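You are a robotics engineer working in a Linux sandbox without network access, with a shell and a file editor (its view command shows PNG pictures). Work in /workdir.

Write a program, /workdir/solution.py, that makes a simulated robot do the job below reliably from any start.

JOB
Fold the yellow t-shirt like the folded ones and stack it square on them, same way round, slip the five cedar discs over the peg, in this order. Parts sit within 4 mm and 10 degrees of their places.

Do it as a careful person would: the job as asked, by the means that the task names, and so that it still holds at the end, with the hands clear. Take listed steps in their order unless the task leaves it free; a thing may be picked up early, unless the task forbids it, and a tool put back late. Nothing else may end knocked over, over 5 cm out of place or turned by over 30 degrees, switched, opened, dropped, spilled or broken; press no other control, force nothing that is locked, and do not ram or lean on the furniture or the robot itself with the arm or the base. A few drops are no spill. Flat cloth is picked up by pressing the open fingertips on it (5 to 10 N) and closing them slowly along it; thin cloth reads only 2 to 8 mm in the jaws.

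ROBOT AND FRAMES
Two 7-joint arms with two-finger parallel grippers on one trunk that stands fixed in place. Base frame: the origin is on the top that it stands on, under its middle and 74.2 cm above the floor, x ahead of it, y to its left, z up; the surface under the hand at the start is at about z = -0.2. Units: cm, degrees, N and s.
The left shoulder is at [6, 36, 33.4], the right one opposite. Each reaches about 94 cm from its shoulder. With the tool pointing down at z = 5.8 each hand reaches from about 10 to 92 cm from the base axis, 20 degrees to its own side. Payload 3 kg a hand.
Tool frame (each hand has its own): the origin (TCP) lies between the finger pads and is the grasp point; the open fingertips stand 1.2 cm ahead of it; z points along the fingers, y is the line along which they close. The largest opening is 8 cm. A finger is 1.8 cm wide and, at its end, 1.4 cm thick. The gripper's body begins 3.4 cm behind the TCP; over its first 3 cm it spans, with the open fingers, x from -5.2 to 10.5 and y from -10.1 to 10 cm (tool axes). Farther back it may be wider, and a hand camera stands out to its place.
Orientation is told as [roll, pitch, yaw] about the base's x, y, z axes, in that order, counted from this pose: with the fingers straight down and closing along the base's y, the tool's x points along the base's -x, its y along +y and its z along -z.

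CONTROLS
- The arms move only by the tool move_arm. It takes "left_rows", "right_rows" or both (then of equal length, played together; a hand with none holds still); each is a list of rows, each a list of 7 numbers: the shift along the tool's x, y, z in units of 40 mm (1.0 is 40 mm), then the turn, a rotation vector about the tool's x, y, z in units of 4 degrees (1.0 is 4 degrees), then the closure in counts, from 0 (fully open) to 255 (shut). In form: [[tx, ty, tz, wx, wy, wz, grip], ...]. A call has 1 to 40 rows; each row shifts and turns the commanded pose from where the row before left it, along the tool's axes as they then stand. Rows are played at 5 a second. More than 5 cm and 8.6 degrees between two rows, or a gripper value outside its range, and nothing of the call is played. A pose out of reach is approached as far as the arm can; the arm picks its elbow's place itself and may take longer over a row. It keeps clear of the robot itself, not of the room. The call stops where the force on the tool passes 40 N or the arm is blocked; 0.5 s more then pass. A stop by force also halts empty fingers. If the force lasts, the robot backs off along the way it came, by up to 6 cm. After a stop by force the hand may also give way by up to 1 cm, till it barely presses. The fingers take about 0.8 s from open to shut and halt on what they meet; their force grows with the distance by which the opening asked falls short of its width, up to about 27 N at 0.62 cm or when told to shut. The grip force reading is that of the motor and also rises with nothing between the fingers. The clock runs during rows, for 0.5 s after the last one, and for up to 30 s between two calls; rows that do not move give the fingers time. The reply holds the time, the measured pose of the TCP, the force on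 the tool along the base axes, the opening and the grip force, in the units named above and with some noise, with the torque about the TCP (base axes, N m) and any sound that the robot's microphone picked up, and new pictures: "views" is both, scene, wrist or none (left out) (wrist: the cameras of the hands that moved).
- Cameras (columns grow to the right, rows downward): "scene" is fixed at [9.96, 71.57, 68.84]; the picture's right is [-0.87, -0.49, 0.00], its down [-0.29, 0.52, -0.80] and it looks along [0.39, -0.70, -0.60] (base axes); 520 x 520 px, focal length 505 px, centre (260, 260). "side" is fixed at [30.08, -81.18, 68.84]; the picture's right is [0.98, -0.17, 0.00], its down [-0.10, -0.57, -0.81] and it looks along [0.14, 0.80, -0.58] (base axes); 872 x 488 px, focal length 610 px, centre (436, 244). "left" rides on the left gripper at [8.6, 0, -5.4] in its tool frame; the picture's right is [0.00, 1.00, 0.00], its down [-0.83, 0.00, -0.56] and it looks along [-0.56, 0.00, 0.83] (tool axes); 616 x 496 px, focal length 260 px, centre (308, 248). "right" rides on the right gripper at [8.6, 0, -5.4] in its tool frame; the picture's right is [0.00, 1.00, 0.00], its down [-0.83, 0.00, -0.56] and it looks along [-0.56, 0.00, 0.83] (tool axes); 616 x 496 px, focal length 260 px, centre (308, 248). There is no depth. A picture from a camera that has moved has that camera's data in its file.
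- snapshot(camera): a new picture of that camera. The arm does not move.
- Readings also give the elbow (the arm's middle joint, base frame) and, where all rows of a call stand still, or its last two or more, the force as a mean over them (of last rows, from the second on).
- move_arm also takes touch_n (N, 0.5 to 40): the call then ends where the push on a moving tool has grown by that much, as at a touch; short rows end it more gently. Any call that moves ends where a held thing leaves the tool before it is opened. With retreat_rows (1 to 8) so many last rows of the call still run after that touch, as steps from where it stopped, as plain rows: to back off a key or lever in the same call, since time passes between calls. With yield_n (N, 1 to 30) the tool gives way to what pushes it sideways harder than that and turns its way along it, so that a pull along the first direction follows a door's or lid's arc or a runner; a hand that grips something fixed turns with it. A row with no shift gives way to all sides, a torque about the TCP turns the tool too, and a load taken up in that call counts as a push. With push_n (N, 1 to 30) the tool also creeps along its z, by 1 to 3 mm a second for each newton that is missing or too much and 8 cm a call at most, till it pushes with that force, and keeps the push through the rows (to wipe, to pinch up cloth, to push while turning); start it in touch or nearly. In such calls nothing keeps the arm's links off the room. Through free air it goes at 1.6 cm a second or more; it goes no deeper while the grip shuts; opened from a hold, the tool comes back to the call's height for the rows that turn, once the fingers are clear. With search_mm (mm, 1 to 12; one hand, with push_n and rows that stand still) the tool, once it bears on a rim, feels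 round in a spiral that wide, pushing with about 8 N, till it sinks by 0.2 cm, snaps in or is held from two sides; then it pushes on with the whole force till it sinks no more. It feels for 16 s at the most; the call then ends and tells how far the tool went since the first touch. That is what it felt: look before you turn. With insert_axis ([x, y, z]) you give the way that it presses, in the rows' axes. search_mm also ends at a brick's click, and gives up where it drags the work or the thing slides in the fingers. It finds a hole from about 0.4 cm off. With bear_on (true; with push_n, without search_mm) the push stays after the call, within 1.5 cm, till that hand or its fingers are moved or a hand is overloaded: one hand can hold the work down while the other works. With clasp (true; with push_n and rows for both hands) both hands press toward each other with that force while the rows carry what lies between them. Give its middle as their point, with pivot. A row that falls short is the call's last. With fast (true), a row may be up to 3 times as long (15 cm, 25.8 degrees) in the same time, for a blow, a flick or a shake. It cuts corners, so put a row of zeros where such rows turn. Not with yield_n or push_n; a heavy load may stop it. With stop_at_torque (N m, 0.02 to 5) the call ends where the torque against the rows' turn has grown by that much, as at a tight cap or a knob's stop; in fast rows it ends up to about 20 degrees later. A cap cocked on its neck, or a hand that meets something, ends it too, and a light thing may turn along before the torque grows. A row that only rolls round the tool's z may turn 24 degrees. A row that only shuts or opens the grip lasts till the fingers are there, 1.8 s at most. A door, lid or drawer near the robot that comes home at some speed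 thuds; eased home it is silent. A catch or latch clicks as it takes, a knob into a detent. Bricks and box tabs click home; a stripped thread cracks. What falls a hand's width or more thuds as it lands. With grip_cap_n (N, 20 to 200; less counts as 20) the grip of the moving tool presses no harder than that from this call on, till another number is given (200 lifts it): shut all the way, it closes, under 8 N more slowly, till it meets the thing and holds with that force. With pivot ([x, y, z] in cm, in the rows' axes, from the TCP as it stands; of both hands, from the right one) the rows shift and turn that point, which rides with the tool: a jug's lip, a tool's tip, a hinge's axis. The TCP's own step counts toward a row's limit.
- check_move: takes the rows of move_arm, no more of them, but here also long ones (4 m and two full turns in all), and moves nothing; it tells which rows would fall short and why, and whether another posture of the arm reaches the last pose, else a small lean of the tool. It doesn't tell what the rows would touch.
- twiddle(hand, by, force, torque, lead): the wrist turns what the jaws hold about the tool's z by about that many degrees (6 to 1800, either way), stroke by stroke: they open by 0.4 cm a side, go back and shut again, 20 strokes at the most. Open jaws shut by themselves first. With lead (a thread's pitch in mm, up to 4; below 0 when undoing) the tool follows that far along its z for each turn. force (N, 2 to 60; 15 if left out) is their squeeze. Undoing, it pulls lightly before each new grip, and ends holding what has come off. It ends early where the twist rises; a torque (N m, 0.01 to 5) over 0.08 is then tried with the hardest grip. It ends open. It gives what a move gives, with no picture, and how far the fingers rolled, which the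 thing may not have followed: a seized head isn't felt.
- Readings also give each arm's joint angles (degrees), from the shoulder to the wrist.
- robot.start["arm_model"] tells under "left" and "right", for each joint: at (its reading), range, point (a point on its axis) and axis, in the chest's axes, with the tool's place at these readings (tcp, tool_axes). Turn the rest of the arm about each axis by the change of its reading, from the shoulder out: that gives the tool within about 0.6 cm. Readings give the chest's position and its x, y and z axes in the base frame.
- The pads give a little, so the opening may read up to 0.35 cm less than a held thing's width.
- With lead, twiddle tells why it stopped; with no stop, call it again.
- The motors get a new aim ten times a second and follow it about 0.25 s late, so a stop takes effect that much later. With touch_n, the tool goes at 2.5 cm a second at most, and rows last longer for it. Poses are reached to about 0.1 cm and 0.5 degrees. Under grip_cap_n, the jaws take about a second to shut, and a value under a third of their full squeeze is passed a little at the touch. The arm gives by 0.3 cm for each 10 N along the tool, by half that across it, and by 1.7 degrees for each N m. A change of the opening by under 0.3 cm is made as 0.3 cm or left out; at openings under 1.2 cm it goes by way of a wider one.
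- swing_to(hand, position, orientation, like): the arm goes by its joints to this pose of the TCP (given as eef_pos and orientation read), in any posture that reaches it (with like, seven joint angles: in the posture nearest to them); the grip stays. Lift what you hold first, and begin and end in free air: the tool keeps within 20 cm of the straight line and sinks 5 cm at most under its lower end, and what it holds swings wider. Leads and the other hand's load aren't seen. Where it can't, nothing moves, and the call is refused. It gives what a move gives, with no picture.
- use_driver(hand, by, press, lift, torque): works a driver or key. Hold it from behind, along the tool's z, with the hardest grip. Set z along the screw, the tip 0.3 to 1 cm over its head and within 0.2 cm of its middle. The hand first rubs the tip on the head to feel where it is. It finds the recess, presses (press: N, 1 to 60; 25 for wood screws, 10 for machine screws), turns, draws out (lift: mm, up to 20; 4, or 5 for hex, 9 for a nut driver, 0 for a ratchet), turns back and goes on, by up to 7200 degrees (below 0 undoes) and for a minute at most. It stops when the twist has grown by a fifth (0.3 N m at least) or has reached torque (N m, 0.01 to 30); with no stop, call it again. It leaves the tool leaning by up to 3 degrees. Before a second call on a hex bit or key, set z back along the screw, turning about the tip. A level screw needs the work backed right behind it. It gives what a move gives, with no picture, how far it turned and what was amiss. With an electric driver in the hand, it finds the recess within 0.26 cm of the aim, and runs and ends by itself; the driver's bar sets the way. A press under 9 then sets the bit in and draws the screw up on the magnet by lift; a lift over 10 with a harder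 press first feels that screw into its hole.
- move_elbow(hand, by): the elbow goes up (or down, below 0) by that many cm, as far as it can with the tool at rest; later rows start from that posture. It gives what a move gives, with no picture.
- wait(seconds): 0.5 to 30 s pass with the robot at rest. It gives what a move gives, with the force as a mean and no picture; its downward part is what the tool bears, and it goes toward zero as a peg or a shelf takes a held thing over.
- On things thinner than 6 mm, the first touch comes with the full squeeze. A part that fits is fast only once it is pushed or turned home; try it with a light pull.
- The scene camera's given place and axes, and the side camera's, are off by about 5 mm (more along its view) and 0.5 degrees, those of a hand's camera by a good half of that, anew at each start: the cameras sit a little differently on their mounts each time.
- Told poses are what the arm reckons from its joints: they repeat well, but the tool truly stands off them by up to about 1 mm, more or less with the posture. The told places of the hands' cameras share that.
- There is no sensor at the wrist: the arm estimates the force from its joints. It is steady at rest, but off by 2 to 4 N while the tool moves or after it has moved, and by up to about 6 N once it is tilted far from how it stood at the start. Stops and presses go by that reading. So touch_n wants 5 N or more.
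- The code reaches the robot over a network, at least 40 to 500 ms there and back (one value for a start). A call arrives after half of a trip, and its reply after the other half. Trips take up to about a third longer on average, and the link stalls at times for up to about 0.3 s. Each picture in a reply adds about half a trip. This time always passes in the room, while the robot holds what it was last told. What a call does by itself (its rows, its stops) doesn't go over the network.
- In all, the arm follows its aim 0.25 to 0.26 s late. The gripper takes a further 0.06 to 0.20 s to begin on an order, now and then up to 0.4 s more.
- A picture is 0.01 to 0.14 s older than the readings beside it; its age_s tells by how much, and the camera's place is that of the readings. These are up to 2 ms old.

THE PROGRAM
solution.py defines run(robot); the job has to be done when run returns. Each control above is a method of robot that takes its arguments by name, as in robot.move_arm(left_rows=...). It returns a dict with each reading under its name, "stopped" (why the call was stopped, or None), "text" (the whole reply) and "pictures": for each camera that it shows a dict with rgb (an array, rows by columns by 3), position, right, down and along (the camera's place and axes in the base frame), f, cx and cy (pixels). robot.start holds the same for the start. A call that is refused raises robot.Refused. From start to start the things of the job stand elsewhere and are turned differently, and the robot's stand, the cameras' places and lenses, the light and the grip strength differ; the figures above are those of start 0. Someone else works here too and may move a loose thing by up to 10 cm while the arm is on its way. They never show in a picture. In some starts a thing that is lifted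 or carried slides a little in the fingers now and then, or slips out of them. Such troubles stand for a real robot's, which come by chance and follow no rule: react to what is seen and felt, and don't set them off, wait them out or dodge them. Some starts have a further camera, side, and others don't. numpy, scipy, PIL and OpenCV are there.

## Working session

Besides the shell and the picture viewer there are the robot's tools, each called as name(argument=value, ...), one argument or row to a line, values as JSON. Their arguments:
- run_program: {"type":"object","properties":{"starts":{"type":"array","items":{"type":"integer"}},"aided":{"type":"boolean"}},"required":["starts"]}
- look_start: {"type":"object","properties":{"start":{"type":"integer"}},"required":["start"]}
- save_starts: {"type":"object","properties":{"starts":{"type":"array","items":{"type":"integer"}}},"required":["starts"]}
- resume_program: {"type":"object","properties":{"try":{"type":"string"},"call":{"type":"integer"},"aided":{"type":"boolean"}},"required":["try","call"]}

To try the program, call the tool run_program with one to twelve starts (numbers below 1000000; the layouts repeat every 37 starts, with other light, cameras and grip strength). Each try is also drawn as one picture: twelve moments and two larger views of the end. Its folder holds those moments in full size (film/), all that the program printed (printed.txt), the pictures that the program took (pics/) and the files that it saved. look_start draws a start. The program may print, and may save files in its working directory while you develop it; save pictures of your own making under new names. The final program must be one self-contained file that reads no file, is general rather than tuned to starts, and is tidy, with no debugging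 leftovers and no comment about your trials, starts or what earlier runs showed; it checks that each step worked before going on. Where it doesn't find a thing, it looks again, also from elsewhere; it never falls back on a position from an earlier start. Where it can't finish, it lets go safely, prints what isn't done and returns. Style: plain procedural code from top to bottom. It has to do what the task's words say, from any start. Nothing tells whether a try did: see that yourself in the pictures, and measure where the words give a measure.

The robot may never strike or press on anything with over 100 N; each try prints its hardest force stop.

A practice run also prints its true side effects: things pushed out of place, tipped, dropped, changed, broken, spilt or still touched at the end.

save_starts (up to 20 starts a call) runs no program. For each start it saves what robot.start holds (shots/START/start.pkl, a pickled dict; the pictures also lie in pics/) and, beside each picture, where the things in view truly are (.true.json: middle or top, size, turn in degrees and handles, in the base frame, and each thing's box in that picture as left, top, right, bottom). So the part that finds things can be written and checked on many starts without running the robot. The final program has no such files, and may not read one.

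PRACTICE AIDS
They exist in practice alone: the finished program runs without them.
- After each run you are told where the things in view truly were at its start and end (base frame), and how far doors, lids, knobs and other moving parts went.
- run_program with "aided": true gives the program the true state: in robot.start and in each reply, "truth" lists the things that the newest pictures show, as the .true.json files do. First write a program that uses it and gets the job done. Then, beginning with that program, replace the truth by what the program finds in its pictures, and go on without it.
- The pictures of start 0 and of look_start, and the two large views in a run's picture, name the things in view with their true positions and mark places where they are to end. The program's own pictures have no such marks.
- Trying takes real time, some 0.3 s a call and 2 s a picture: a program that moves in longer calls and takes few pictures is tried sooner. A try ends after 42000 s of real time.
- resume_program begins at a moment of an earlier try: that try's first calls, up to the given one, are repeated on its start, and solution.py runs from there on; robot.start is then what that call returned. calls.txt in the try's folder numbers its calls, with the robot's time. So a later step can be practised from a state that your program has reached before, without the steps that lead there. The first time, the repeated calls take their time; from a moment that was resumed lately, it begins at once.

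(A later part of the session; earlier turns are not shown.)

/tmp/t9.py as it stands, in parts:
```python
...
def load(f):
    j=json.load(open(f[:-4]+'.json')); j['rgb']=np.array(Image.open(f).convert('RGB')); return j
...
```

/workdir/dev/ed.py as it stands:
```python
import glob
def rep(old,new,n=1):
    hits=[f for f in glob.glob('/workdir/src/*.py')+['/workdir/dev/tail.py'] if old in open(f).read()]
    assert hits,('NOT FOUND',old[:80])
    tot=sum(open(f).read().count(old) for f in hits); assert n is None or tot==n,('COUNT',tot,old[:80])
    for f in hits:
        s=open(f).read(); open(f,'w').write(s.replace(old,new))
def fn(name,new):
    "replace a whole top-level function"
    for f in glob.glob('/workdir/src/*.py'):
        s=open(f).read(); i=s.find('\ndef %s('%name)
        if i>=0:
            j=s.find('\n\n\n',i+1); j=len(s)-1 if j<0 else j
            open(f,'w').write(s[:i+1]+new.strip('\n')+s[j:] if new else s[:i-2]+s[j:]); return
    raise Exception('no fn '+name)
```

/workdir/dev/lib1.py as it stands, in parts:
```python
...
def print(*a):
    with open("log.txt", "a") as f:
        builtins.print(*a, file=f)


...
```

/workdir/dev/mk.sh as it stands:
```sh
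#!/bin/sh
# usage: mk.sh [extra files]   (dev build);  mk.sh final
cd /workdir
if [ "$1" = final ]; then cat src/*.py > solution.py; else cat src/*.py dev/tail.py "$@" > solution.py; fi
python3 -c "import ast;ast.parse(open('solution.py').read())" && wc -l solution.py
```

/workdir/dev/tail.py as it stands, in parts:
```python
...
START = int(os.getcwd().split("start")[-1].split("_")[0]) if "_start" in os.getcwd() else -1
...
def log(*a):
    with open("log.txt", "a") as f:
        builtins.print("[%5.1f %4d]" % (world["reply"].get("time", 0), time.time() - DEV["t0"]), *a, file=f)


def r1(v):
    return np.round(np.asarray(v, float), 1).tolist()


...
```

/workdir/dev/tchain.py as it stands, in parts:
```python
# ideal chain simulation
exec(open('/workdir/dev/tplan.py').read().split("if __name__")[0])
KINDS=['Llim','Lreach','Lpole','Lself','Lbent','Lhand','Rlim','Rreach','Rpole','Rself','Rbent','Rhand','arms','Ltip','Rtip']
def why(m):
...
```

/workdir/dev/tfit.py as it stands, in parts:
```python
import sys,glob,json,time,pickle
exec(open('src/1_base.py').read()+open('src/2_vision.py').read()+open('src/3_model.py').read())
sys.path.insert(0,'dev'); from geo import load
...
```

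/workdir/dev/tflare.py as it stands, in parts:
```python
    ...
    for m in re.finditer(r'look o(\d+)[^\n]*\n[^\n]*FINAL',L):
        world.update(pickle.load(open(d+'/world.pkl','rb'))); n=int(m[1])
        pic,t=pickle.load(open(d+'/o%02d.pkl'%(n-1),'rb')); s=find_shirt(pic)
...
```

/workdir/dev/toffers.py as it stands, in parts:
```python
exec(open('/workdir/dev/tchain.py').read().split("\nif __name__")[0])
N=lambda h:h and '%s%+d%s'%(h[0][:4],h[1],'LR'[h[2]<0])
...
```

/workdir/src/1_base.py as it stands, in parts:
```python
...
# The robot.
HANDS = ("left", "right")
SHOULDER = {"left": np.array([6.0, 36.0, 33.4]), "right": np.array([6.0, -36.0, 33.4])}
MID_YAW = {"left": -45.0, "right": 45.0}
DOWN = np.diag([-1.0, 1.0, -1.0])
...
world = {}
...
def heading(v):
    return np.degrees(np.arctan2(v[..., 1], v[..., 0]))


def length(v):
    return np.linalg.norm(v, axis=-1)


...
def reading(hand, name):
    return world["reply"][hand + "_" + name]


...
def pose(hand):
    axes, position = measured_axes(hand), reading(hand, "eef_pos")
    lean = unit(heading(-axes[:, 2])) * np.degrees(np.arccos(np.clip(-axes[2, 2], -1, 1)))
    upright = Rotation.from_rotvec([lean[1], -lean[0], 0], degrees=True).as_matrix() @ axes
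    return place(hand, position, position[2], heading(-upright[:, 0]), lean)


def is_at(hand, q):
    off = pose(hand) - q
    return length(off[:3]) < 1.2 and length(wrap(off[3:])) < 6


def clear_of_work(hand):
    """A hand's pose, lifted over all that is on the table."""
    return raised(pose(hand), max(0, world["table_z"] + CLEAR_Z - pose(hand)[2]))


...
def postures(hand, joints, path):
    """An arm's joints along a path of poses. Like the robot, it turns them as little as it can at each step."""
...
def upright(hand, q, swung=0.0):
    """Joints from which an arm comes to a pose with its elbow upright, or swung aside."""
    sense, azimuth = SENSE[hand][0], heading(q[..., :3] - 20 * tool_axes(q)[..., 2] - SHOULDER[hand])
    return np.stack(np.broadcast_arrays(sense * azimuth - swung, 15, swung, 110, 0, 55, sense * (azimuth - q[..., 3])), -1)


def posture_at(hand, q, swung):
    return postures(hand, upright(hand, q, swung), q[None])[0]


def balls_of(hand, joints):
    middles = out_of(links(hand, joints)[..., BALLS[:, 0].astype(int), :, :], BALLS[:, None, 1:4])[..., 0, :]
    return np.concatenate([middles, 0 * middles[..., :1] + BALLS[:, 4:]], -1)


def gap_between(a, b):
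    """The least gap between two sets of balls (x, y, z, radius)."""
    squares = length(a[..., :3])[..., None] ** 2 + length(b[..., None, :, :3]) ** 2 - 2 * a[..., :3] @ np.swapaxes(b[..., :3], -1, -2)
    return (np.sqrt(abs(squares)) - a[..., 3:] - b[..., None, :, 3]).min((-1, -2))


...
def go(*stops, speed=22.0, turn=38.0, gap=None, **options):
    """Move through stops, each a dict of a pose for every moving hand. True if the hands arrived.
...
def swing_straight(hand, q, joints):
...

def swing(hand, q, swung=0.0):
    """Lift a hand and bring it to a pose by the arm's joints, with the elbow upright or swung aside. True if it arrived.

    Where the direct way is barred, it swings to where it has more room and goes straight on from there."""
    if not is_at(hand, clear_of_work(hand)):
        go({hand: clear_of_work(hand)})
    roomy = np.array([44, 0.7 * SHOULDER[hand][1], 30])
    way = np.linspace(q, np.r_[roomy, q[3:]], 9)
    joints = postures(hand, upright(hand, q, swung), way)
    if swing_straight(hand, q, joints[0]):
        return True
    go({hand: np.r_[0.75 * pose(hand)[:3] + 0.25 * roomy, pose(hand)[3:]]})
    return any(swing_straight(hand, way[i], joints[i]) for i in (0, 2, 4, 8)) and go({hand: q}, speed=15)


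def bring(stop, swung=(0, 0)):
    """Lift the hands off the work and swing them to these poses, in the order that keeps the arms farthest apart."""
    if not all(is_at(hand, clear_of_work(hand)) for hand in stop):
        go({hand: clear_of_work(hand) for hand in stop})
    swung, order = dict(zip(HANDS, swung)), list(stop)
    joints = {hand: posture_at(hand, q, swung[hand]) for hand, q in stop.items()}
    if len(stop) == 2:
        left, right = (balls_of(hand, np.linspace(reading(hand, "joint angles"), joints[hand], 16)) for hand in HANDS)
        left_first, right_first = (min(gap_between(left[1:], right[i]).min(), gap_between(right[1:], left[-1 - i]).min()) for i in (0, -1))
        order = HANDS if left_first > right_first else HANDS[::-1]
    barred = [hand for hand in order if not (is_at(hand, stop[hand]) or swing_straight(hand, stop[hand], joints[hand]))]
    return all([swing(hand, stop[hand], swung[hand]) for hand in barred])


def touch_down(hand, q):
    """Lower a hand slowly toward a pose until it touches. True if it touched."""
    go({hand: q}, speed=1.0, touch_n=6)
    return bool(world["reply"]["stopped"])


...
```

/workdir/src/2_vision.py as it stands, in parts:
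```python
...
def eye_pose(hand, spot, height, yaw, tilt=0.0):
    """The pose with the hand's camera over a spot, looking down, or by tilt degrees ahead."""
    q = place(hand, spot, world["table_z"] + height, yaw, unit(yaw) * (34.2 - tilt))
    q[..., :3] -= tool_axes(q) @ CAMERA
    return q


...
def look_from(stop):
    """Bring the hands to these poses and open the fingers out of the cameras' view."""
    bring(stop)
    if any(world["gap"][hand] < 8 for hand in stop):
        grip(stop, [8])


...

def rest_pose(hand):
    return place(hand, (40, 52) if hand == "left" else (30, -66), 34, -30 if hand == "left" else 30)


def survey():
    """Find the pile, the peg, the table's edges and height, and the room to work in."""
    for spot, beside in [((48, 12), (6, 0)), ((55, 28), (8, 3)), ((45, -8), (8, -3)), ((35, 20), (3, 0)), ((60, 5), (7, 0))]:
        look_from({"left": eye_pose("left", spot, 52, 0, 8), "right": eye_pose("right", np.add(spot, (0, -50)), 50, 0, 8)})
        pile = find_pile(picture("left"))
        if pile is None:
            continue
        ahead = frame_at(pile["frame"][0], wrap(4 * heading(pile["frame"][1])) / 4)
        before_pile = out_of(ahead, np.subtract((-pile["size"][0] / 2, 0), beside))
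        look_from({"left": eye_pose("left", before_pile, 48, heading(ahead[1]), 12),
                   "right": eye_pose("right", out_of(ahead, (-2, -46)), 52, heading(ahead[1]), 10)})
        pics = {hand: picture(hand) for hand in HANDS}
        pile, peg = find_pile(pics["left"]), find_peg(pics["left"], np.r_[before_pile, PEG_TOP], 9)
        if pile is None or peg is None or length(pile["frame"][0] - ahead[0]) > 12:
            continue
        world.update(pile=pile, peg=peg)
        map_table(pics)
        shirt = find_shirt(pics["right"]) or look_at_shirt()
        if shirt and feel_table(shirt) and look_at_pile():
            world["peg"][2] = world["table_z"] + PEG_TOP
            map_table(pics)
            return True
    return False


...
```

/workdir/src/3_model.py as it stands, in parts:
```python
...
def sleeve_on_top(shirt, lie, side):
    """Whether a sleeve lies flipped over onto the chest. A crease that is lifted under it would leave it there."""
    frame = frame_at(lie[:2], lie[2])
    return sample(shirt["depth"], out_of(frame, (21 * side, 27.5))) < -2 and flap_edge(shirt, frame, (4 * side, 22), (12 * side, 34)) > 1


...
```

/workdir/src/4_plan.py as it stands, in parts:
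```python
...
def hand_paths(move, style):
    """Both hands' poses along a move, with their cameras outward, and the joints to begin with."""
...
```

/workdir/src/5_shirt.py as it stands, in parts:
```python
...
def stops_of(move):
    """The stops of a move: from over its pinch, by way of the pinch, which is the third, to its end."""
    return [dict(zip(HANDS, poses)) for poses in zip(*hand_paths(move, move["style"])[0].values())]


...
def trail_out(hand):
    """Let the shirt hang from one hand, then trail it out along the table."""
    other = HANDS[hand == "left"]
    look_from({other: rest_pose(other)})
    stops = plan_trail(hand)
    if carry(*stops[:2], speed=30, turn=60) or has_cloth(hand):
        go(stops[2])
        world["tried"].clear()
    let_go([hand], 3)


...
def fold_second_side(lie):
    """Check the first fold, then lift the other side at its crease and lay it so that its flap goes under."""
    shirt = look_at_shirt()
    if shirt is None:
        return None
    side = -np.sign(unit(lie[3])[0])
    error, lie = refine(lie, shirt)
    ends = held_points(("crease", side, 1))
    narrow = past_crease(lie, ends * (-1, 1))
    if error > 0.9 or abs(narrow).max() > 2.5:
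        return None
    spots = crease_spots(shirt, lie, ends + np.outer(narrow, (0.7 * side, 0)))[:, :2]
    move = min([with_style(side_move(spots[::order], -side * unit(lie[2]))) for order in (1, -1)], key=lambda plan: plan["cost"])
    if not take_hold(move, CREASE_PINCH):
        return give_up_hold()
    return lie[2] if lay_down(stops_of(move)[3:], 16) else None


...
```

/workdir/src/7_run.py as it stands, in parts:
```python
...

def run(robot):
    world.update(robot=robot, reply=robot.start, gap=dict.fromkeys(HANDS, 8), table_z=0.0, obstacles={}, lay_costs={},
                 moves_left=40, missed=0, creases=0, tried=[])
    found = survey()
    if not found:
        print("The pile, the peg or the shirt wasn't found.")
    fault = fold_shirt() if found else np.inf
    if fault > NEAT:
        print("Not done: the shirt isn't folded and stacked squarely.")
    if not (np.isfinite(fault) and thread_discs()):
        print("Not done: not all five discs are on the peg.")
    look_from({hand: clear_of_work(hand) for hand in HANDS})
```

```bash
cd /workdir; python3 - <<'E'
exec(open('dev/ed.py').read())
rep("    if error > 0.9 or abs(narrow).max() > 2.5:","    if error > 0.9 or abs(narrow).max() > 2.5 or sleeve_on_top(shirt, lie, side):")
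E
python3 dev/lg.py 042 421 442 447 448 449 450 451 453 454 455 456 | cut -c1-200
```

```text
== 421 
o03 e1.25/1 sleeves+1L c0 (118>103) r-33 
o04 e0.24/0 diagonal+1L c3 (133>119) r-33 Ltip1.3@14 
o05 CUT 
o06 e0.25/-1 edge-1L c4 (74>127) r-38 {r:the arm is stretched} 
o07 e0.40/1 crease+1L c23 (118>123) r35 Rlim0.9@16 
o08 fold c0 (123>123) r-14 
o09 STRIP True [16.6, 44.2] widths [15.9, 15.9, 15.3, 15.7, 16.3] dot [0.4, 10.0] fold c16 (33>121) r21 {l:the robot's body} 
o10 FINAL fault 1.8 at [0.0, 0.8] 4.0 size [23.7, 20.5] fill 0.85 None None REF grip_centred False [7.95, 6.46] REF {r:the other arm} SWINGFAIL fetch_disc False [7.95, 7.98]
== 442 
o03 e1.33/0 sleeves+1L c1 (113>106) r-33 
o04 e0.23/0 diagonal+1L c1 (140>112) r-32 
o05 e0.25/0 edge-1L c0 (69>111) r-42 
o06 e0.27/1 crease+1L c2 (109>110) r36 
o07 fold c1 (109>109) r-14 
o08 STRIP True [16.6, 44.3] widths [16.1, 16.2, 15.8, 16.1, 16.4] dot [0.8, 9.4] fold c1 (20>100) r20 
o09 FINAL fault 1.6 at [0.1, 0.7] -7.0 size [22.3, 18.2] fill 0.90 None None REF
== 447 
o03 sleeves+1L c1 (78>89) r-33 
o04 e0.36/1 edge-1R c15 (135>89) r35 Rtip0.9@14 
o05 e0.29/1 crease-1R c67 (91>84) r36 Llim1.1@16 Ltip0.9@14 Rtip0.9@14 
o06 fold c4 (85>85) r-14 
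o07 STRIP True [16.3, 44.0] widths [16.0, 16.0, 15.6, 15.7, 15.0] dot [-1.6, 10.2] fold c35 (175>86) r20 Lpole1.2@0 arms-0.2@4 
o08 FINAL fault 1.0 at [0.6, -0.5] -2.0 size [22.9, 19.0] fill 0.88 None None {the right tool went since the first touch: [0.13, } fetch_disc False [7.96, 5.56]
== 448 
o03 e1.43/0 sleeves+1L c1 (116>100) r-33 
o04 e0.28/1 edge-1L c10 (-33>116) r-43 Rbent1.2@2 REF 
o05 e0.26/1 crease-1L c30 (117>167) r-29 arms1.2@14 
o06 fold c2 (170>170) r14 
o07 STRIP True [16.1, 44.1] widths [15.3, 15.6, 15.7, 15.6, 15.7] dot [0.4, 10.5] fold c1 (79>77) r20 
o08 FINAL fault 1.6 at [0.3, 0.2] 1.0 size [22.0, 17.4] fill 0.89 None None REF
== 449 
o03 e1.30/0 sleeves+1L c2 (99>106) r-33 
o04 e0.20/1 edge-1L c8 (-28>118) r-42 Rtip0.9@14 
o05 e0.33/1 crease+1L c7 (117>142) r33 
o06 fold c2 (142>142) r-14 {stopped in row 4 (left hand): the force on the too} 
o07 STRIP True [18.1, 45.8] widths [17.1, 16.5, 16.0, 15.6, 15.7] dot [0.1, 10.2] fold c0 (52>76) r20 
o08 FINAL fault 1.9 at [1.6, 0.8] 0.5 size [22.9, 18.2] fill 0.87 None None REF {the right tool went since the first touch: [-0.09,}
== 450 
o03 e1.48/0 sleeves+1L c8 (85>84) r-33 Lhand0.9@14 
o04 e0.22/1 edge-1R c11 (125>86) r35 
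o05 e0.27/1 crease-1R c37 (87>78) r33 Ltip0.9@14 
o06 fold c5 (78>78) r-14 
o07 STRIP True [16.4, 44.4] widths [15.7, 15.7, 16.0, 16.2, 16.1] dot [0.2, 9.8] fold c20 (168>88) r20 arms0.2@4 REF SWINGFAIL stack_on_pile None REF 
o08 STRIP True [16.4, 44.3] widths [15.5, 15.7, 15.9, 16.2, 16.0] dot [0.2, 9.7] fold c20 (168>86) r20 arms0.2@4 REF SWINGFAIL stack_on_pile None REF 
o09 STRIP True [16.4, 44.2] widths [15.6, 15.7, 15.9, 16.3, 16.2] dot [0.2, 9.8] fold c21 (168>88) r20 arms0.2@4 REF SWINGFAIL stack_on_pile None 
o10 e0.93/0 sleeves+1L c6 (79>90) r-33 
o11 e0.28/1 crease-1R c50 (84>77) r32 Ltip0.9@14 
o12 fold c13 (77>77) r-14 Rbent1.2@2 
o13 STRIP True [16.7, 44.3] widths [16.2, 15.8, 16.0, 15.8, 16.4] dot [0.1, 10.0] fold c26 (167>88) r20 Rpole1.3@14 arms0.1@4 REF SWINGFAIL stack_on_pile None REF 
o14 STRIP True [16.7, 44.3] widths [16.3, 15.7, 16.1, 15.9, 16.4] dot [0.1, 9.9] fold c29 (167>88) r20 arms0.0@4 REF 
o15 FINAL fault 2.0 at [-0.6, -0.0] -6.0 size [22.7, 19.9] fill 0.82 None None
== 451 
o03 e1.26/0 sleeves+1L c2 (90>94) r-33 
o04 e0.19/0 diagonal+1L c3 (122>108) r-32 
o05 CUT 
o06 e0.21/-1 edge-1L c11 (62>101) r-37 Ltip0.9@14 {stopped in row 6 (right hand): the held thing left} 
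o07 e0.43/1 crease+1L c100 (98>160) r26 Lhand0.6@14 arms0.3@9 Ltip0.9@14 Rtip0.9@14 
o08 fold c2 (160>160) r-14 REF {l:the other arm} 
o09 CUT 
o10 STRIP True [16.4, 44.2] widths [15.5, 15.9, 15.8, 16.2, 16.3] dot [0.1, 10.2] fold c7 (70>86) r20 
o11 FINAL fault 1.5 at [0.7, 0.6] 2.0 size [22.8, 19.9] fill 0.83 None None grip_centred False [7.96, 6.49]
== 453 
o03 e1.37/0 sleeves+1L c1 (72>87) r-33 
o04 e0.26/1 edge-1R c21 (131>85) r33 Rtip0.9@14 {stopped in row 6 (left hand): the held thing left } 
o05 e0.35/1 edge+1R c14 (87>82) r-38 Lhand1.3@2 Rbent1.1@2 {r:joint 1, 7 at its end } 
o06 e0.20/1 crease-1R c48 (82>74) r32 Llim1.1@16 Ltip0.9@14 
o07 fold c5 (74>74) r-14 
o08 STRIP True [16.3, 43.8] widths [16.3, 15.9, 15.9, 15.8, 15.5] dot [0.1, 10.2] fold c19 (164>87) r21 arms0.3@4 REF 
o09 FINAL fault 2.5 at [-0.5, 0.1] 7.5 size [22.5, 17.6] fill 0.89 None None 
o10 CUT 
o12 e1.17/0 sleeves+1L c2 (76>88) r-33 Ltip1.3@2 
o13 e0.72/0 sleeves+1L c14 (52>94) r-33 Llim1.1@2 Ltip0.9@14 {l:the robot's body} REF 
o14 e0.25/0 edge+1R c10 (85>83) r-40 
o15 e0.20/1 crease-1R c61 (79>72) r31 Ltip0.9@14 
o16 CUT 
o17 fold c6 (72>72) r-14 Rbent1.3@2 
o18 STRIP True [16.6, 43.8] widths [15.4, 15.9, 15.5, 15.2, 15.3] dot [-0.1, 10.0] fold c20 (161>86) r20 arms0.2@4 REF {stopped in row 6 (left hand): the arm was blocked } SWINGFAIL stack_on_pile None
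o19 STRIP True [16.6, 43.8] widths [15.5, 15.8, 15.4, 15.2, 15.2] dot [-0.1, 10.0] fold c20 (161>85) r20 arms0.2@4 REF 
o20 FINAL fault 2.0 at [-1.0, 0.3] 3.0 size [22.6, 17.0] fill 0.91 None None {stopped in row 12 (right hand): the force on the t}
== 454 
o03 e1.01/0 sleeves+1L c0 (95>102) r-33 
o04 e0.33/0 diagonal-1R c5 (53>113) r-35 Rbent1.2@2 
o05 e0.20/1 edge-1R c6 (156>87) r37 
o06 e0.29/1 crease-1R c25 (87>78) r33 Ltip0.9@14 
o07 fold c2 (78>78) r-14 
o08 STRIP True [16.4, 44.3] widths [16.2, 16.0, 16.1, 15.9, 16.2] dot [-0.0, 10.3] fold c32 (168>87) r20 arms-0.2@4 REF 
o09 FINAL fault 1.2 at [1.1, 0.0] -1.5 size [22.6, 18.2] fill 0.88 None None {stopped in row 4 (right hand): the held thing left} fetch_disc False [8.01, 5.61] {stopped in row 12 (right hand): the for
== 455 
o03 e1.65/1 sleeves+1L c0 (112>106) r-33 
o04 e0.26/0 diagonal+1L c1 (136>112) r-32 
o05 e0.19/-1 edge-1L c1 (68>111) r-41 
o06 e0.32/1 crease+1L c2 (107>108) r36 
o07 fold c1 (108>108) r-14 
o08 STRIP True [17.0, 44.9] widths [16.7, 16.7, 16.7, 16.6, 16.7] dot [0.4, 10.1] fold c0 (18>99) r20 
o09 FINAL fault 1.6 at [-1.1, 1.2] 4.0 size [22.7, 19.8] fill 0.87 None None {the right tool went since the first touch: [-0.04,} REF {r:the other arm} SWINGFAIL fetch_disc False [7.97, 8.0] REF {the 
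== 456 
o03 e1.45/1 sleeves+1L c0 (89>106) r-33 
o04 e0.28/0 diagonal+1L c3 (131>107) r-33 
o05 e0.22/-1 edge-1L c1 (64>108) r-42 
o06 e0.40/1 crease+1L c9 (107>110) r36 Rtip0.9@14 
o07 fold c2 (108>108) r-15 
o08 STRIP True [17.5, 44.8] widths [17.4, 17.3, 17.0, 16.9, 16.7] dot [0.5, 9.8] fold c2 (19>96) r20 {the right wrist leant on something, up to 5 N'] [0} 
o09 FINAL fault 1.7 at [0.5, 0.3] 4.0 size [22.4, 19.5] fill 0.89 None None {the right tool went since the first touch: [-0.05,}
```

```bash
cd /workdir; grep -n -A9 "look o07" runs/042_start450/log.txt | cut -c1-330; echo; grep -A12 "look o14" runs/042_start450/log.txt | cut -c1-330; echo ==453; grep -A12 "look o18" runs/042_start453/log.txt | cut -c1-400; for s in 453 454; do echo == $s; grep -B4 -A6 "stopped in row 12" runs/042_start$s/log.txt | cut -c1-260; done; echo == 456; grep -B2 -A2 leant runs/042_start456/log.txt | cut -c1-260; echo; grep -B3 -A2 "SWING FAILED" runs/042_start455/log.txt runs/042_start421/log.txt -h | cut -c1-300
```

```text
33:[303.1 1941] look o07 area 685 whole None
34-[303.1 1941]    STRIP True [16.4, 44.4] widths [15.7, 15.7, 16.0, 16.2, 16.1] dot [0.2, 9.8]
35-[303.1 1942]  MOVE fold cost 20 (168>88) run 20 arms0.2@4 [-21, 20, 20, 17, 8, 2, 0, 0, 28, 20, 24, 16, 3, 1, 1, 0]
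36-[308.9 1946]    REFUSED [52.8, -38.2, 16.6] [0.0, -20.0, 168.8] it found no way there; nothing moved
37-[308.9 1947]    REFUSED [52.8, -38.2, 16.6] [0.0, -20.0, 168.8] it found no way there; nothing moved
38-[310.6 1948]    REFUSED [52.8, -38.2, 16.6] [0.0, -20.0, 168.8] it found no way there; nothing moved
39-[310.6 1948]    REFUSED [50.6, -34.9, 20.0] [0.0, -20.0, 168.8] it found no way there; nothing moved
40-[310.6 1948]    REFUSED [48.4, -31.7, 23.3] [0.0, -20.0, 168.8] it found no way there; nothing moved
41-[310.6 1949]    REFUSED [44.0, -25.2, 30.0] [0.0, -20.0, 168.8] it found no way there; nothing moved
42-[310.6 1949]    SWING FAILED right [52.8, -38.2, 16.6, 168.8, 19.6, -3.9] 7.6 None

[517.0 2635] look o14 area 693 whole None
[517.0 2635]    STRIP True [16.7, 44.3] widths [16.3, 15.7, 16.1, 15.9, 16.4] dot [0.1, 9.9]
[517.0 2636]  MOVE fold cost 29 (167>88) run 20 arms0.0@4 [-22, 20, 7, 3, 3, 1, -2, 3, 31, 20, 31, 14, 12, 0, 5, 3]
[517.0 2638]    REFUSED [36.4, -33.8, 16.6] [0.0, -20.0, -12.2] it found no way there; nothing moved
[523.9 2641]    REFUSED [36.4, -33.8, 16.6] [0.0, -20.0, -12.2] it found no way there; nothing moved
[525.4 2642]    REFUSED [36.4, -33.8, 16.6] [0.0, -20.0, -12.2] it found no way there; nothing moved
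[545.2 2771]    closed [0.84, 0.84]
[546.6 2790]    pinch True [('left', 0.84, 8.8, 1.9, 6.6), ('right', 0.84, 12.5, 1.8, 7.3)]
[569.3 3017]    stack_on_pile True
[578.0 3023] look o15 area 370 whole None
[578.0 3023] FINAL widths [15.4, 16.4, 18.4, 19.7, 19.7]
[578.0 3023] FINAL fault 2.0 at [-0.6, -0.0] -6.0 size [22.7, 19.9] fill 0.82 None None
[588.3 3031]    find_peg [22.05, 1.76, 9.21]
==453
[677.1 3426] look o18 area 658 whole None
[677.1 3426]    STRIP True [16.6, 43.8] widths [15.4, 15.9, 15.5, 15.2, 15.3] dot [-0.1, 10.0]
[677.1 3427]  MOVE fold cost 20 (161>86) run 20 arms0.2@4 [-3, 20, 9, 11, 10, -1, 4, -1, 18, 20, 8, 14, -1, 0, 0, 7]
[682.8 3430]    REFUSED [51.1, -42.6, 16.4] [0.0, -20.0, 161.9] it found no way there; nothing moved
[682.8 3431]    REFUSED [51.1, -42.6, 16.4] [0.0, -20.0, 161.9] it found no way there; nothing moved
[684.2 3431]    REFUSED [51.1, -42.6, 16.4] [0.0, -20.0, 161.9] it found no way there; nothing moved
[684.2 3431]    REFUSED [49.3, -38.3, 19.8] [0.0, -20.0, 161.9] it found no way there; nothing moved
[684.2 3432]    REFUSED [47.6, -33.9, 23.2] [0.0, -20.0, 161.9] it found no way there; nothing moved
[690.9 3435]    remark: ['stopped in row 6 (left hand): the arm was blocked (arm near the other arm)'] [8.01, 8.01] [[75, 50, -7, 72, -14, 47, 62], [-14, -4, 14, 136, 8, 67, -166]]
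[690.9 3435]    GO FAILED {'right': ([51.1, -42.6, 16.4, 161.9, 19.0, -6.2], [47.6, -33.8, 23.2, 161.8, 19.3, -6.7], 7.9, [12.2, -35.5, 65.5])}
[690.9 3435]    SWING FAILED right [51.1, -42.6, 16.4, 161.9, 19.0, -6.2] 7.9 stopped in row 6 (left hand): the arm was blocked (arm near the other arm); the commanded pose is now the measured one
[690.9 3435]    give_up_hold None
[690.9 3435]    stack_on_pile None
== 453
[931.8 3883]    find_peg [20.79, -0.35, 9.0]
[931.8 3884]    discs [[12.4, -9.0], [7.2, -15.2], [9.7, 11.7], [20.9, -0.4]] err []
[931.8 3884] plan_grasp ('right', [12.3, -9.0, 1.0, 198.0, 11.4, 3.7], 1.5) 1 right hand would fall short: row 1, 2 (row 1: joint 7 at its end (1 is at the shoulder); short by 5.2 cm and 51.0 degrees; another posture of the arm reaches the last pose)
[938.3 3889]    discs [[11.5, -9.2]] err []
[948.1 3895]    remark: ['stopped in row 12 (right hand): the force on the tool passed its limit at 42 N (the readings are from after the stop)'] [5.58, 5.58] []
[948.1 3895]    touch True z 2.16 [11.63, -9.17] [-3.0, -0.2, 1.2] 5.58
[949.0 3896]    lower 1.05 5.6 [11.6, -9.2, 1.6, 198.1, 11.5, 3.5]  
[959.4 3908]    touch True z 1.43 [38.98, -26.98] [-3.0, 0.6, 2.2] 3.54
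[962.4 3910]    fetch_disc True [5.58, 5.64]
[967.2 3914]    discs [[39.2, -26.7]] err []
[977.1 3920]    touch False z 1.41 [39.21, -26.67] [-2.4, -0.2, 0.3] 6.51
== 454
[682.0 2964] plan_grasp ('right', [17.5, 19.1, 1.1, 150.0, -0.0, 0.0], 2.4)  
[688.1 2968]    discs [[17.9, 9.1], [17.9, 18.9]] err []
[699.5 2976]    touch True z 1.97 [17.87, 18.93] [-0.2, 0.3, 1.8] 5.61
[700.7 2977]    lower 0.86 5.6 [17.9, 18.9, 1.5, 149.9, -0.0, -0.0]  
[713.4 2994]    remark: ['stopped in row 12 (right hand): the force on the tool passed its limit at 40 N (the readings are from after the stop)'] [8.01, 3.48] []
[713.4 2994]    touch True z 1.19 [34.98, -18.91] [-1.2, 0.7, -0.9] 3.48
[717.2 2998]    fetch_disc True [8.01, 5.58]
[721.7 3002]    discs [[34.7, -18.9], [16.9, 9.7]] err []
[732.6 3008]    touch False z 1.35 [34.59, -18.88] [-1.3, 1.1, 1.6] 6.48
[732.6 3008]    lower 0.15 6.5 [34.6, -18.9, 0.8, 120.4, -0.0, -0.0]  
[739.3 3012]    grip_centred True [8.01, 3.48]
== 456
[280.4 1572]    STRIP True [17.5, 44.8] widths [17.4, 17.3, 17.0, 16.9, 16.7] dot [0.5, 9.8]
[280.4 1572]  MOVE fold cost 2 (19>96) run 20  [-13, 17, 5, 14, 17, -2, 1, -2, 13, 8, 15, 12, -2, 0, 0, -1]
[301.7 1791]    remark: ['the right wrist leant on something, up to 5 N'] [0.84, 0.87] []
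[301.7 1791]    closed [0.84, 0.87]
[302.9 1823]    pinch True [('left', 0.84, 5.6, 1.8, 7.0), ('right', 0.87, 6.9, 1.7, 6.9)]

[667.1 2548]    remark: ['right hand short: row 5 (row 5: the arm would meet the other arm; short by 2.9 cm and 0.0 degrees)'] [7.97, 8.0] [[-97, -39, -2, 151, -2, 68, 2], [73, 26, -1, 106, 1, 48, -126]]
[668.0 2549]    remark: ['right hand short: row 1 (row 1: the arm would meet the other arm; short by 2.9 cm and 0.0 degrees)'] [7.97, 8.0] [[-97, -39, -2, 151, -2, 68, 2], [73, 26, -1, 106, 1, 48, -126]]
[668.0 2549]    GO FAILED {'right': ([24.1, 27.9, 17.1, 198.0, 0.0, 0.0], [25.1, 25.2, 17.8, 198.0, 0.3, -0.2], 1.8, [12.2, -15.6, 58.2])}
[668.0 2549]    SWING FAILED right [24.1, 27.9, 17.1, 198.0, 0.0, 0.0] 1.8 None
[668.0 2549]    fetch_disc False [7.97, 8.0]
[672.4 2552]    discs [[23.9, 27.6]] err []
--
[709.1 2751]    remark: ['right hand short: row 4 (row 4: the arm would meet the other arm; short by 0.7 cm and 0.0 degrees)'] [7.95, 7.98] [[-97, -39, -3, 151, -2, 68, 2], [81, 8, 4, 131, 11, 49, 41]]
[709.9 2752]    remark: ['right hand short: row 1 (row 1: the arm would meet the other arm; short by 3.6 cm and 0.0 degrees)'] [7.95, 7.98] [[-97, -39, -3, 151, -2, 68, 2], [81, 8, 4, 131, 11, 49, 41]]
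[709.9 2752]    GO FAILED {'right': ([6.0, 16.2, 16.9, 36.0, 9.7, 7.1], [8.4, 13.7, 17.8, 35.7, 9.7, 7.0], -1.3, [7.5, -23.2, 63.4])}
[709.9 2752]    SWING FAILED right [6.0, 16.2, 16.9, 36.0, 9.7, 7.1] -1.3 None
[709.9 2752]    fetch_disc False [7.95, 7.98]
[711.9 2754]    discs [[4.1, 13.8]] err []
```

```bash
cd /workdir; grep -o "the [a-z ]* leant on[^']*" runs/0{25,3*,4*}_start*/log.txt | sed 's/runs.//;s/.log.txt//' | sort | uniq -c | cut -c1-110 | tail -30; cat > /tmp/t27.py <<'E'
exec(open('/workdir/dev/tchain.py').read().split("\nif __name__")[0])
import re
out=[]
for d in sorted(glob.glob('/workdir/runs/04[02]_start*')):
    world.update(pickle.load(open(d+'/world.pkl','rb'))); txt=open(d+'/log.txt').read()
    for f in sorted(glob.glob(d+'/m*.pkl')):
        m=pickle.load(open(f,'rb'))
        if not m['tuck']: continue
        seg=txt.split('look o'+f[-6:-4])[1].split('look o')[0]
        if 'closed' not in seg: continue
        P,J=hand_paths(m,m['style']); A=[balls_of(h,postures(h,J[h],P[h]))[2] for h in HANDS]
        G=length(A[0][:,None,:3]-A[1][None,:,:3])-A[0][:,3:]-A[1][:,3]; i,j=np.unravel_index(G.argmin(),G.shape)
        out.append((G.min(),'%s:%s %.1f (%d,%d) lean %d/%d line %d%s'%(d[15:].replace('_start',':'),f[-6:-4],G.min(),i,j,m['style'][1],m['style'][9],m['start'][2],' LEANT'*('leant' in seg))))
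print(' | '.join(x[1] for x in sorted(out)))
E
python3 /tmp/t27.py
```

```text
      1 040_start436:the left forearm leant on something, up to 5 N
      1 041_start431:the right upper arm leant on something, up to 4 N
      1 042_start456:the right wrist leant on something, up to 5 N
40:421:09 2.2 (20,21) lean -8/20 line 65 | 40:413:20 2.4 (15,15) lean 20/20 line 169 | 40:413:08 2.5 (15,15) lean 20/20 line 171 | 40:416:17 2.8 (15,15) lean 20/20 line 164 | 42:421:09 2.9 (20,21) lean -7/20 line 33 | 40:435:09 3.1 (15,15) lean 20/20 line 168 | 40:420:10 3.1 (20,21) lean 6/9 line 4 | 40:409:29 3.2 (20,21) lean 11/4 line 16 | 40:436:14 3.3 (21,20) lean 1/14 line 30 | 42:451:10 3.3 (20,21) lean -3/20 line 70 | 42:454:08 3.5 (15,15) lean 20/20 line 168 | 42:450:14 3.6 (15,15) lean 20/20 line 167 | 42:453:08 3.6 (15,15) lean 20/20 line 164 | 42:447:07 4.1 (15,15) lean 20/20 line 175 | 42:456:08 4.2 (21,20) lean 16/8 line 19 LEANT | 42:453:19 4.2 (15,15) lean 20/20 line 161 | 42:452:10 4.3 (21,20) lean 15/9 line 22 | 42:442:08 4.3 (21,20) lean 10/15 line 20 | 40:424:24 4.4 (21,20) lean 15/11 line 13 | 40:407:12 4.4 (18,15) lean 20/20 line 169 | 42:455:08 4.4 (21,20) lean 14/11 line 18 | 42:452:19 4.6 (21,20) lean 14/12 line 16 | 42:449:07 4.8 (20,21) lean 14/14 line 52 | 42:448:07 5.2 (18,15) lean 20/20 line 79 | 40:439:09 5.3 (24,24) lean 20/20 line 178
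```

```bash
cd /workdir; python3 - <<'E'
exec(open('dev/ed.py').read())
fn('swing','''
def swing(hand, q, swung=0.0):
    """Lift a hand and bring it to a pose by the arm's joints, with the elbow upright or swung aside. True if it arrived.

    Where the direct way is barred, it swings to where it has more room and goes straight on from there."""
    if not is_at(hand, clear_of_work(hand)):
        go({hand: clear_of_work(hand)})
    ways = np.linspace(q, [np.r_[x, y * np.sign(SHOULDER[hand][1]), 30, q[3:]] for x, y in ((44, 25), (42, 55), (58, 55))], 9, axis=1)
    joints = postures(hand, upright(hand, ways[:, 0], swung), ways)
    if swing_straight(hand, q, joints[0, 0]):
        return True
    gaps = gap_between(balls_of(hand, joints), balls_of(OTHER[hand], np.array(reading(OTHER[hand], "joint angles"))))
    best = np.argmax(np.minimum(gaps, 8).sum(1))
    go({hand: np.r_[0.75 * pose(hand)[:3] + 0.25 * ways[best, -1, :3], pose(hand)[3:]]})
    return any(swing_straight(hand, ways[best, i], joints[best, i]) for i in (0, 2, 4, 8)) and go({hand: q}, speed=15)
''')
fn('bring','''
def bring(stop, swung=(0, 0)):
    """Lift the hands off the work and swing them to these poses, in the order that keeps the arms farthest apart.

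    Where one arm bars the other's way all the same, it goes back and lets that one go first."""
    if not all(is_at(hand, clear_of_work(hand)) for hand in stop):
        go({hand: clear_of_work(hand) for hand in stop})
    swung, order = dict(zip(HANDS, swung)), list(stop)
    joints = {hand: posture_at(hand, q, swung[hand]) for hand, q in stop.items()}
    if len(stop) == 2:
        left, right = (balls_of(hand, np.linspace(reading(hand, "joint angles"), joints[hand], 16)) for hand in HANDS)
        left_first, right_first = (min(gap_between(left[1:], right[i]).min(), gap_between(right[1:], left[-1 - i]).min()) for i in (0, -1))
        order = HANDS if left_first > right_first else HANDS[::-1]
    for hand in [hand for hand in order if not (is_at(hand, stop[hand]) or swing_straight(hand, stop[hand], joints[hand]))]:
        other = OTHER[hand]
        if not swing(hand, stop[hand], swung[hand]) and other in stop and swing(other, rest_pose(other)):
            swing(hand, stop[hand], swung[hand])
            swing(other, stop[other], swung[other])
''')
rep('HANDS = ("left", "right")\n','HANDS = ("left", "right")\nOTHER = {"left": "right", "right": "left"}\n')
rep('other = HANDS[hand == "left"]','other = OTHER[hand]',2)
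s=open('src/2_vision.py').read(); i=s.index('def rest_pose'); j=s.index('def survey'); rp=s[i:j]; open('src/2_vision.py','w').write(s[:i]+s[j:])
rep('def clear_of_work(hand):',rp+'def clear_of_work(hand):')
E
cat > /tmp/t28.py <<'E'
exec(open('/workdir/dev/tchain.py').read().split("\nif __name__")[0])
cases=[]
for d in sorted(glob.glob('/workdir/runs/04[012]_start*')):
    world.update(pickle.load(open(d+'/world.pkl','rb'))); txt=open(d+'/log.txt').read(); seen=[]
    if d.endswith('041_start421'): continue
    for f in sorted(glob.glob(d+'/m*.pkl')):
        m=pickle.load(open(f,'rb')); seg=txt.split('look o'+f[-6:-4])[1].split('look o')[0].split('closed')[0]
        if 'REFUSED' not in seg or any(length(m['start']-x)<3 for x in seen): continue
        seen.append(m['start'])
        view=eye_pose('right',world['work'][0],50,heading(world['work'][1]),10); A=stops_of(m)[0]
        cases.append((d[16:].replace('_start',':')+':'+f[-6:-4]+(' cross' if m['tuck'] else '')+' was %dR%s'%(seg.count('REFUSED'),' FAIL'*('SWING FAILED' in seg)),view.round(2).tolist(),{h:q.round(2).tolist() for h,q in A.items()},m['style'].reshape(2,-1)[:,0].round(1).tolist()))
print(len(cases))
open('/workdir/dev/r11.py','w').write('\n\nCASES = %r\n'%cases+'''

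def run(robot):
    world.update(robot=robot, reply=robot.start, gap=dict.fromkeys(HANDS, 8), table_z=-0.5, obstacles={}, tried=[])
    for name, view, above, swung in CASES[START % 2::2]:
        look_from({"right": np.array(view), "left": rest_pose("left")})
        log("CASE", name)
        above = {h: np.array(q) for h, q in above.items()}
        bring(above, swung)
        log("RESULT", r1([length(pose(h) - q) for h, q in above.items()]))
''')
E
python3 /tmp/t28.py; dev/mk.sh dev/r11.py
```

```text
18
1849 solution.py
```

run_program(
  starts=[450,453],
  aided=true,
)

```text
start 450: the program ran to its end; ended at 239 s after 111 calls; force stops 0; side effects: none; picture: runs/043_start450/film.png
truly, at the start (base frame, cm): yellow t-shirt middle [35.0, -57.4, 2.6], its own corners (two of the hem, then the upper outer ends) [[31.6, -57.5, 0.4], [33.8, -58.9, -0.3], [37.8, -67.4, -0.3], [35.5, -47.1, -0.2]], the middle of its top edge [39.7, -57.2, -0.2], 22% lying open; cedar disc middle [11.7, -15.9, 1.2], turned 86.0 degrees; cedar disc middle [12.2, -9.3, 1.2], turned 86.0 degrees; cedar disc middle [12.7, -2.7, 1.2], turned 86.0 degrees; cedar disc middle [13.2, 3.9, 1.2], turned 86.0 degrees; cedar disc middle [13.6, 10.5, 1.2], turned 86.0 degrees; folded green t-shirt middle [40.7, 0.0, 3.5], turned 87.0 degrees; folded blue t-shirt middle [40.9, 0.8, 1.4], turned 85.0 degrees; washing board middle [36.7, 0.8, 4.4], turned 86.0 degrees
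truly, at the end (base frame, cm): yellow t-shirt middle [35.0, -57.4, 2.6], its own corners (two of the hem, then the upper outer ends) [[31.6, -57.5, 0.4], [33.8, -58.9, -0.3], [37.8, -67.4, -0.3], [35.5, -47.1, -0.2]], the middle of its top edge [39.7, -57.2, -0.2], 22% lying open; cedar disc middle [11.7, -15.9, 1.2], turned 86.0 degrees; cedar disc middle [12.2, -9.3, 1.2], turned 86.0 degrees; cedar disc middle [12.7, -2.7, 1.2], turned 86.0 degrees; cedar disc middle [13.2, 3.9, 1.2], turned 86.0 degrees; cedar disc middle [13.6, 10.5, 1.2], turned 86.0 degrees; slate holder middle [42.2, -55.3, -15.2], turned -94.0 degrees; folded green t-shirt middle [40.7, 0.0, 3.5], turned 87.0 degrees; folded blue t-shirt middle [40.9, 0.8, 1.4], turned 85.0 degrees; washing board middle [36.7, 0.8, 4.4], turned 86.0 degrees; cedar board middle [12.7, -2.7, 0.0], turned 86.0 degrees

start 453: the program ran to its end; ended at 223 s after 128 calls; force stops 0; side effects: none; picture: runs/043_start453/film.png
truly, at the start (base frame, cm): yellow t-shirt middle [36.7, -63.5, 2.4], its own corners (two of the hem, then the upper outer ends) [[33.4, -64.3, 0.2], [35.9, -65.2, -0.5], [41.6, -72.7, -0.5], [35.0, -53.3, -0.5]], the middle of its top edge [41.2, -62.2, -0.4], 21% lying open; cedar disc middle [6.8, -15.6, 0.8], turned 154.0 degrees; cedar disc middle [12.0, -9.1, 1.0], turned 40.0 degrees; cedar disc middle [11.4, -2.9, 1.0], turned 85.0 degrees; cedar disc middle [13.8, -15.9, 0.7], turned 76.0 degrees; cedar disc middle [9.3, 12.1, 0.7], turned 129.0 degrees; folded green t-shirt middle [39.0, -2.6, 3.3], turned 85.0 degrees; folded blue t-shirt middle [39.2, -1.7, 1.2], turned 83.0 degrees; washing board middle [35.0, -1.7, 4.2], turned 84.0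 degrees; orange towel middle [48.5, 24.0, 1.9], its own corners [[49.7, 31.9, -0.1], [38.6, 23.1, 0.9], [57.0, 18.1, -0.3], [45.8, 30.3, 4.7]], 24% lying open
truly, at the end (base frame, cm): yellow t-shirt middle [36.7, -63.5, 2.4], its own corners (two of the hem, then the upper outer ends) [[33.4, -64.3, 0.2], [35.9, -65.2, -0.5], [41.6, -72.7, -0.5], [35.0, -53.3, -0.5]], the middle of its top edge [41.2, -62.2, -0.4], 21% lying open; cedar disc middle [6.8, -15.6, 0.8], turned 154.0 degrees; cedar disc middle [12.0, -9.1, 1.0], turned 40.0 degrees; cedar disc middle [11.4, -2.9, 1.0], turned 85.0 degrees; cedar disc middle [13.8, -15.9, 0.7], turned 76.0 degrees; cedar disc middle [9.3, 12.1, 0.7], turned 129.0 degrees; folded green t-shirt middle [39.0, -2.6, 3.3], turned 85.0 degrees; folded blue t-shirt middle [39.2, -1.7, 1.2], turned 83.0 degrees; washing board middle [35.0, -1.7, 4.2], turned 84.0 degrees; slate holder middle [38.9, -57.8, -15.4], turned -96.0 degrees
```

```bash
cd /workdir; cat > dev/cases.py <<'E'
import sys,glob,re
for f in sorted(glob.glob('runs/%s_start*/log.txt'%sys.argv[1])):
    for seg in open(f).read().split('CASE ')[1:]:
        a,b=seg.split('RESULT '); print(a.split('\n')[0],'-> %dR'%a.count('REFUSED'),'SWINGFAIL'*a.count('SWING FAILED'),[x[:70] for x in re.findall(r"remark: \[(.*?)\]",a)],b.split('\n')[0],'back %dR'%b.count('REFUSED'),'SWINGFAIL'*b.count('SWING FAILED'),[x[:70] for x in re.findall(r"remark: \[(.*?)\]",b)],re.findall('swung.*',seg))
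E
python3 dev/cases.py 043 | sed 's/ \[\]//g' | cut -c1-330
```

```text
0:413:08 cross was 3R -> 3R  [0.2, 0.3] back 0R 
0:421:09 cross was 3R -> 3R  [0.2, 0.3] back 0R  ['swung l [-9, 0, 9, 0, -1, 0, 1]  ']
0:431:21 cross was 4R FAIL -> 8R SWINGFAILSWINGFAIL ["'left hand short: row 8 (row 8: the arm would meet the other arm; shor"] [6.7, 5.9] back 0R 
0:431:25 was 3R FAIL -> 5R SWINGFAILSWINGFAIL ['"left hand short: row 5 (row 5: the arm would meet the robot\'s body; s', '"left hand short: row 1 (row 1: the arm would meet the robot\'s body; s', '"left hand short: row 5 (row 5: the arm would meet the robot\'s body; s', '"left hand short: row 1 (row 1: the arm would meet the ro
0:435:09 cross was 3R -> 3R  [0.2, 0.3] back 1R 
1:24:08 cross was 3R FAIL -> 8R SWINGFAILSWINGFAIL ["'stopped in row 6 (left hand): the arm was blocked (arm near the other"] [3.6, 5.4] back 0R  ['swung r [-6, 0, 6, 0, -1, 0, 0]  ']
1:431:08 cross was 3R -> 3R  ["'left hand short: row 6 (row 6: the arm would meet the other arm; shor"] [1.0, 0.2] back 0R 
2:450:07 cross was 7R FAIL -> 8R SWINGFAIL [0.3, 0.3] back 0R 
2:453:08 cross was 3R -> 3R  [0.2, 0.2] back 0R 
0:416:17 cross was 3R -> 8R SWINGFAILSWINGFAIL ["'left hand short: row 8 (row 8: the arm would meet the other arm; shor", "'left hand short: row 1 (row 1: the arm would meet the other arm; shor"] [2.0, 5.4] back 1R  ['swung r [11, 0, -11, 0, 1, 0, -1]  ']
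0:431:15 cross was 4R FAIL -> 8R SWINGFAILSWINGFAIL ["'left hand short: row 9 (row 9: the arm would meet the other arm; shor", "'left hand short: row 1 (row 1: the arm would meet the other arm; shor"] [2.8, 5.5] back 0R  ['swung r [10, 0, -10, 0, 0, 0, 0]  ']
0:431:23 was 3R -> 8R SWINGFAIL [0.2, 0.3] back 0R 
0:431:27 was 3R FAIL -> 5R SWINGFAILSWINGFAIL ['"left hand short: row 5 (row 5: the arm would meet the robot\'s body; s', '"left hand short: row 1 (row 1: the arm would meet the robot\'s body; s', '"left hand short: row 5 (row 5: the arm would meet the robot\'s body; s', '"left hand short: row 1 (row 1: the arm would meet the ro
1:14:17 cross was 3R FAIL -> 8R SWINGFAILSWINGFAIL ["'left hand short: row 9 (row 9: the arm would meet the other arm; shor", "'left hand short: row 1 (row 1: the arm would meet the other arm; shor"] [2.9, 5.2] back 0R 
1:431:03 was 4R -> 8R SWINGFAIL [0.2, 0.2] back 0R 
2:448:04 was 3R -> 3R  [0.4, 0.2] back 0R 
2:451:08 was 3R -> 3R  [0.3, 0.2] back 0R 
2:454:08 cross was 3R -> 3R  [0.2, 0.1] back 0R 
```

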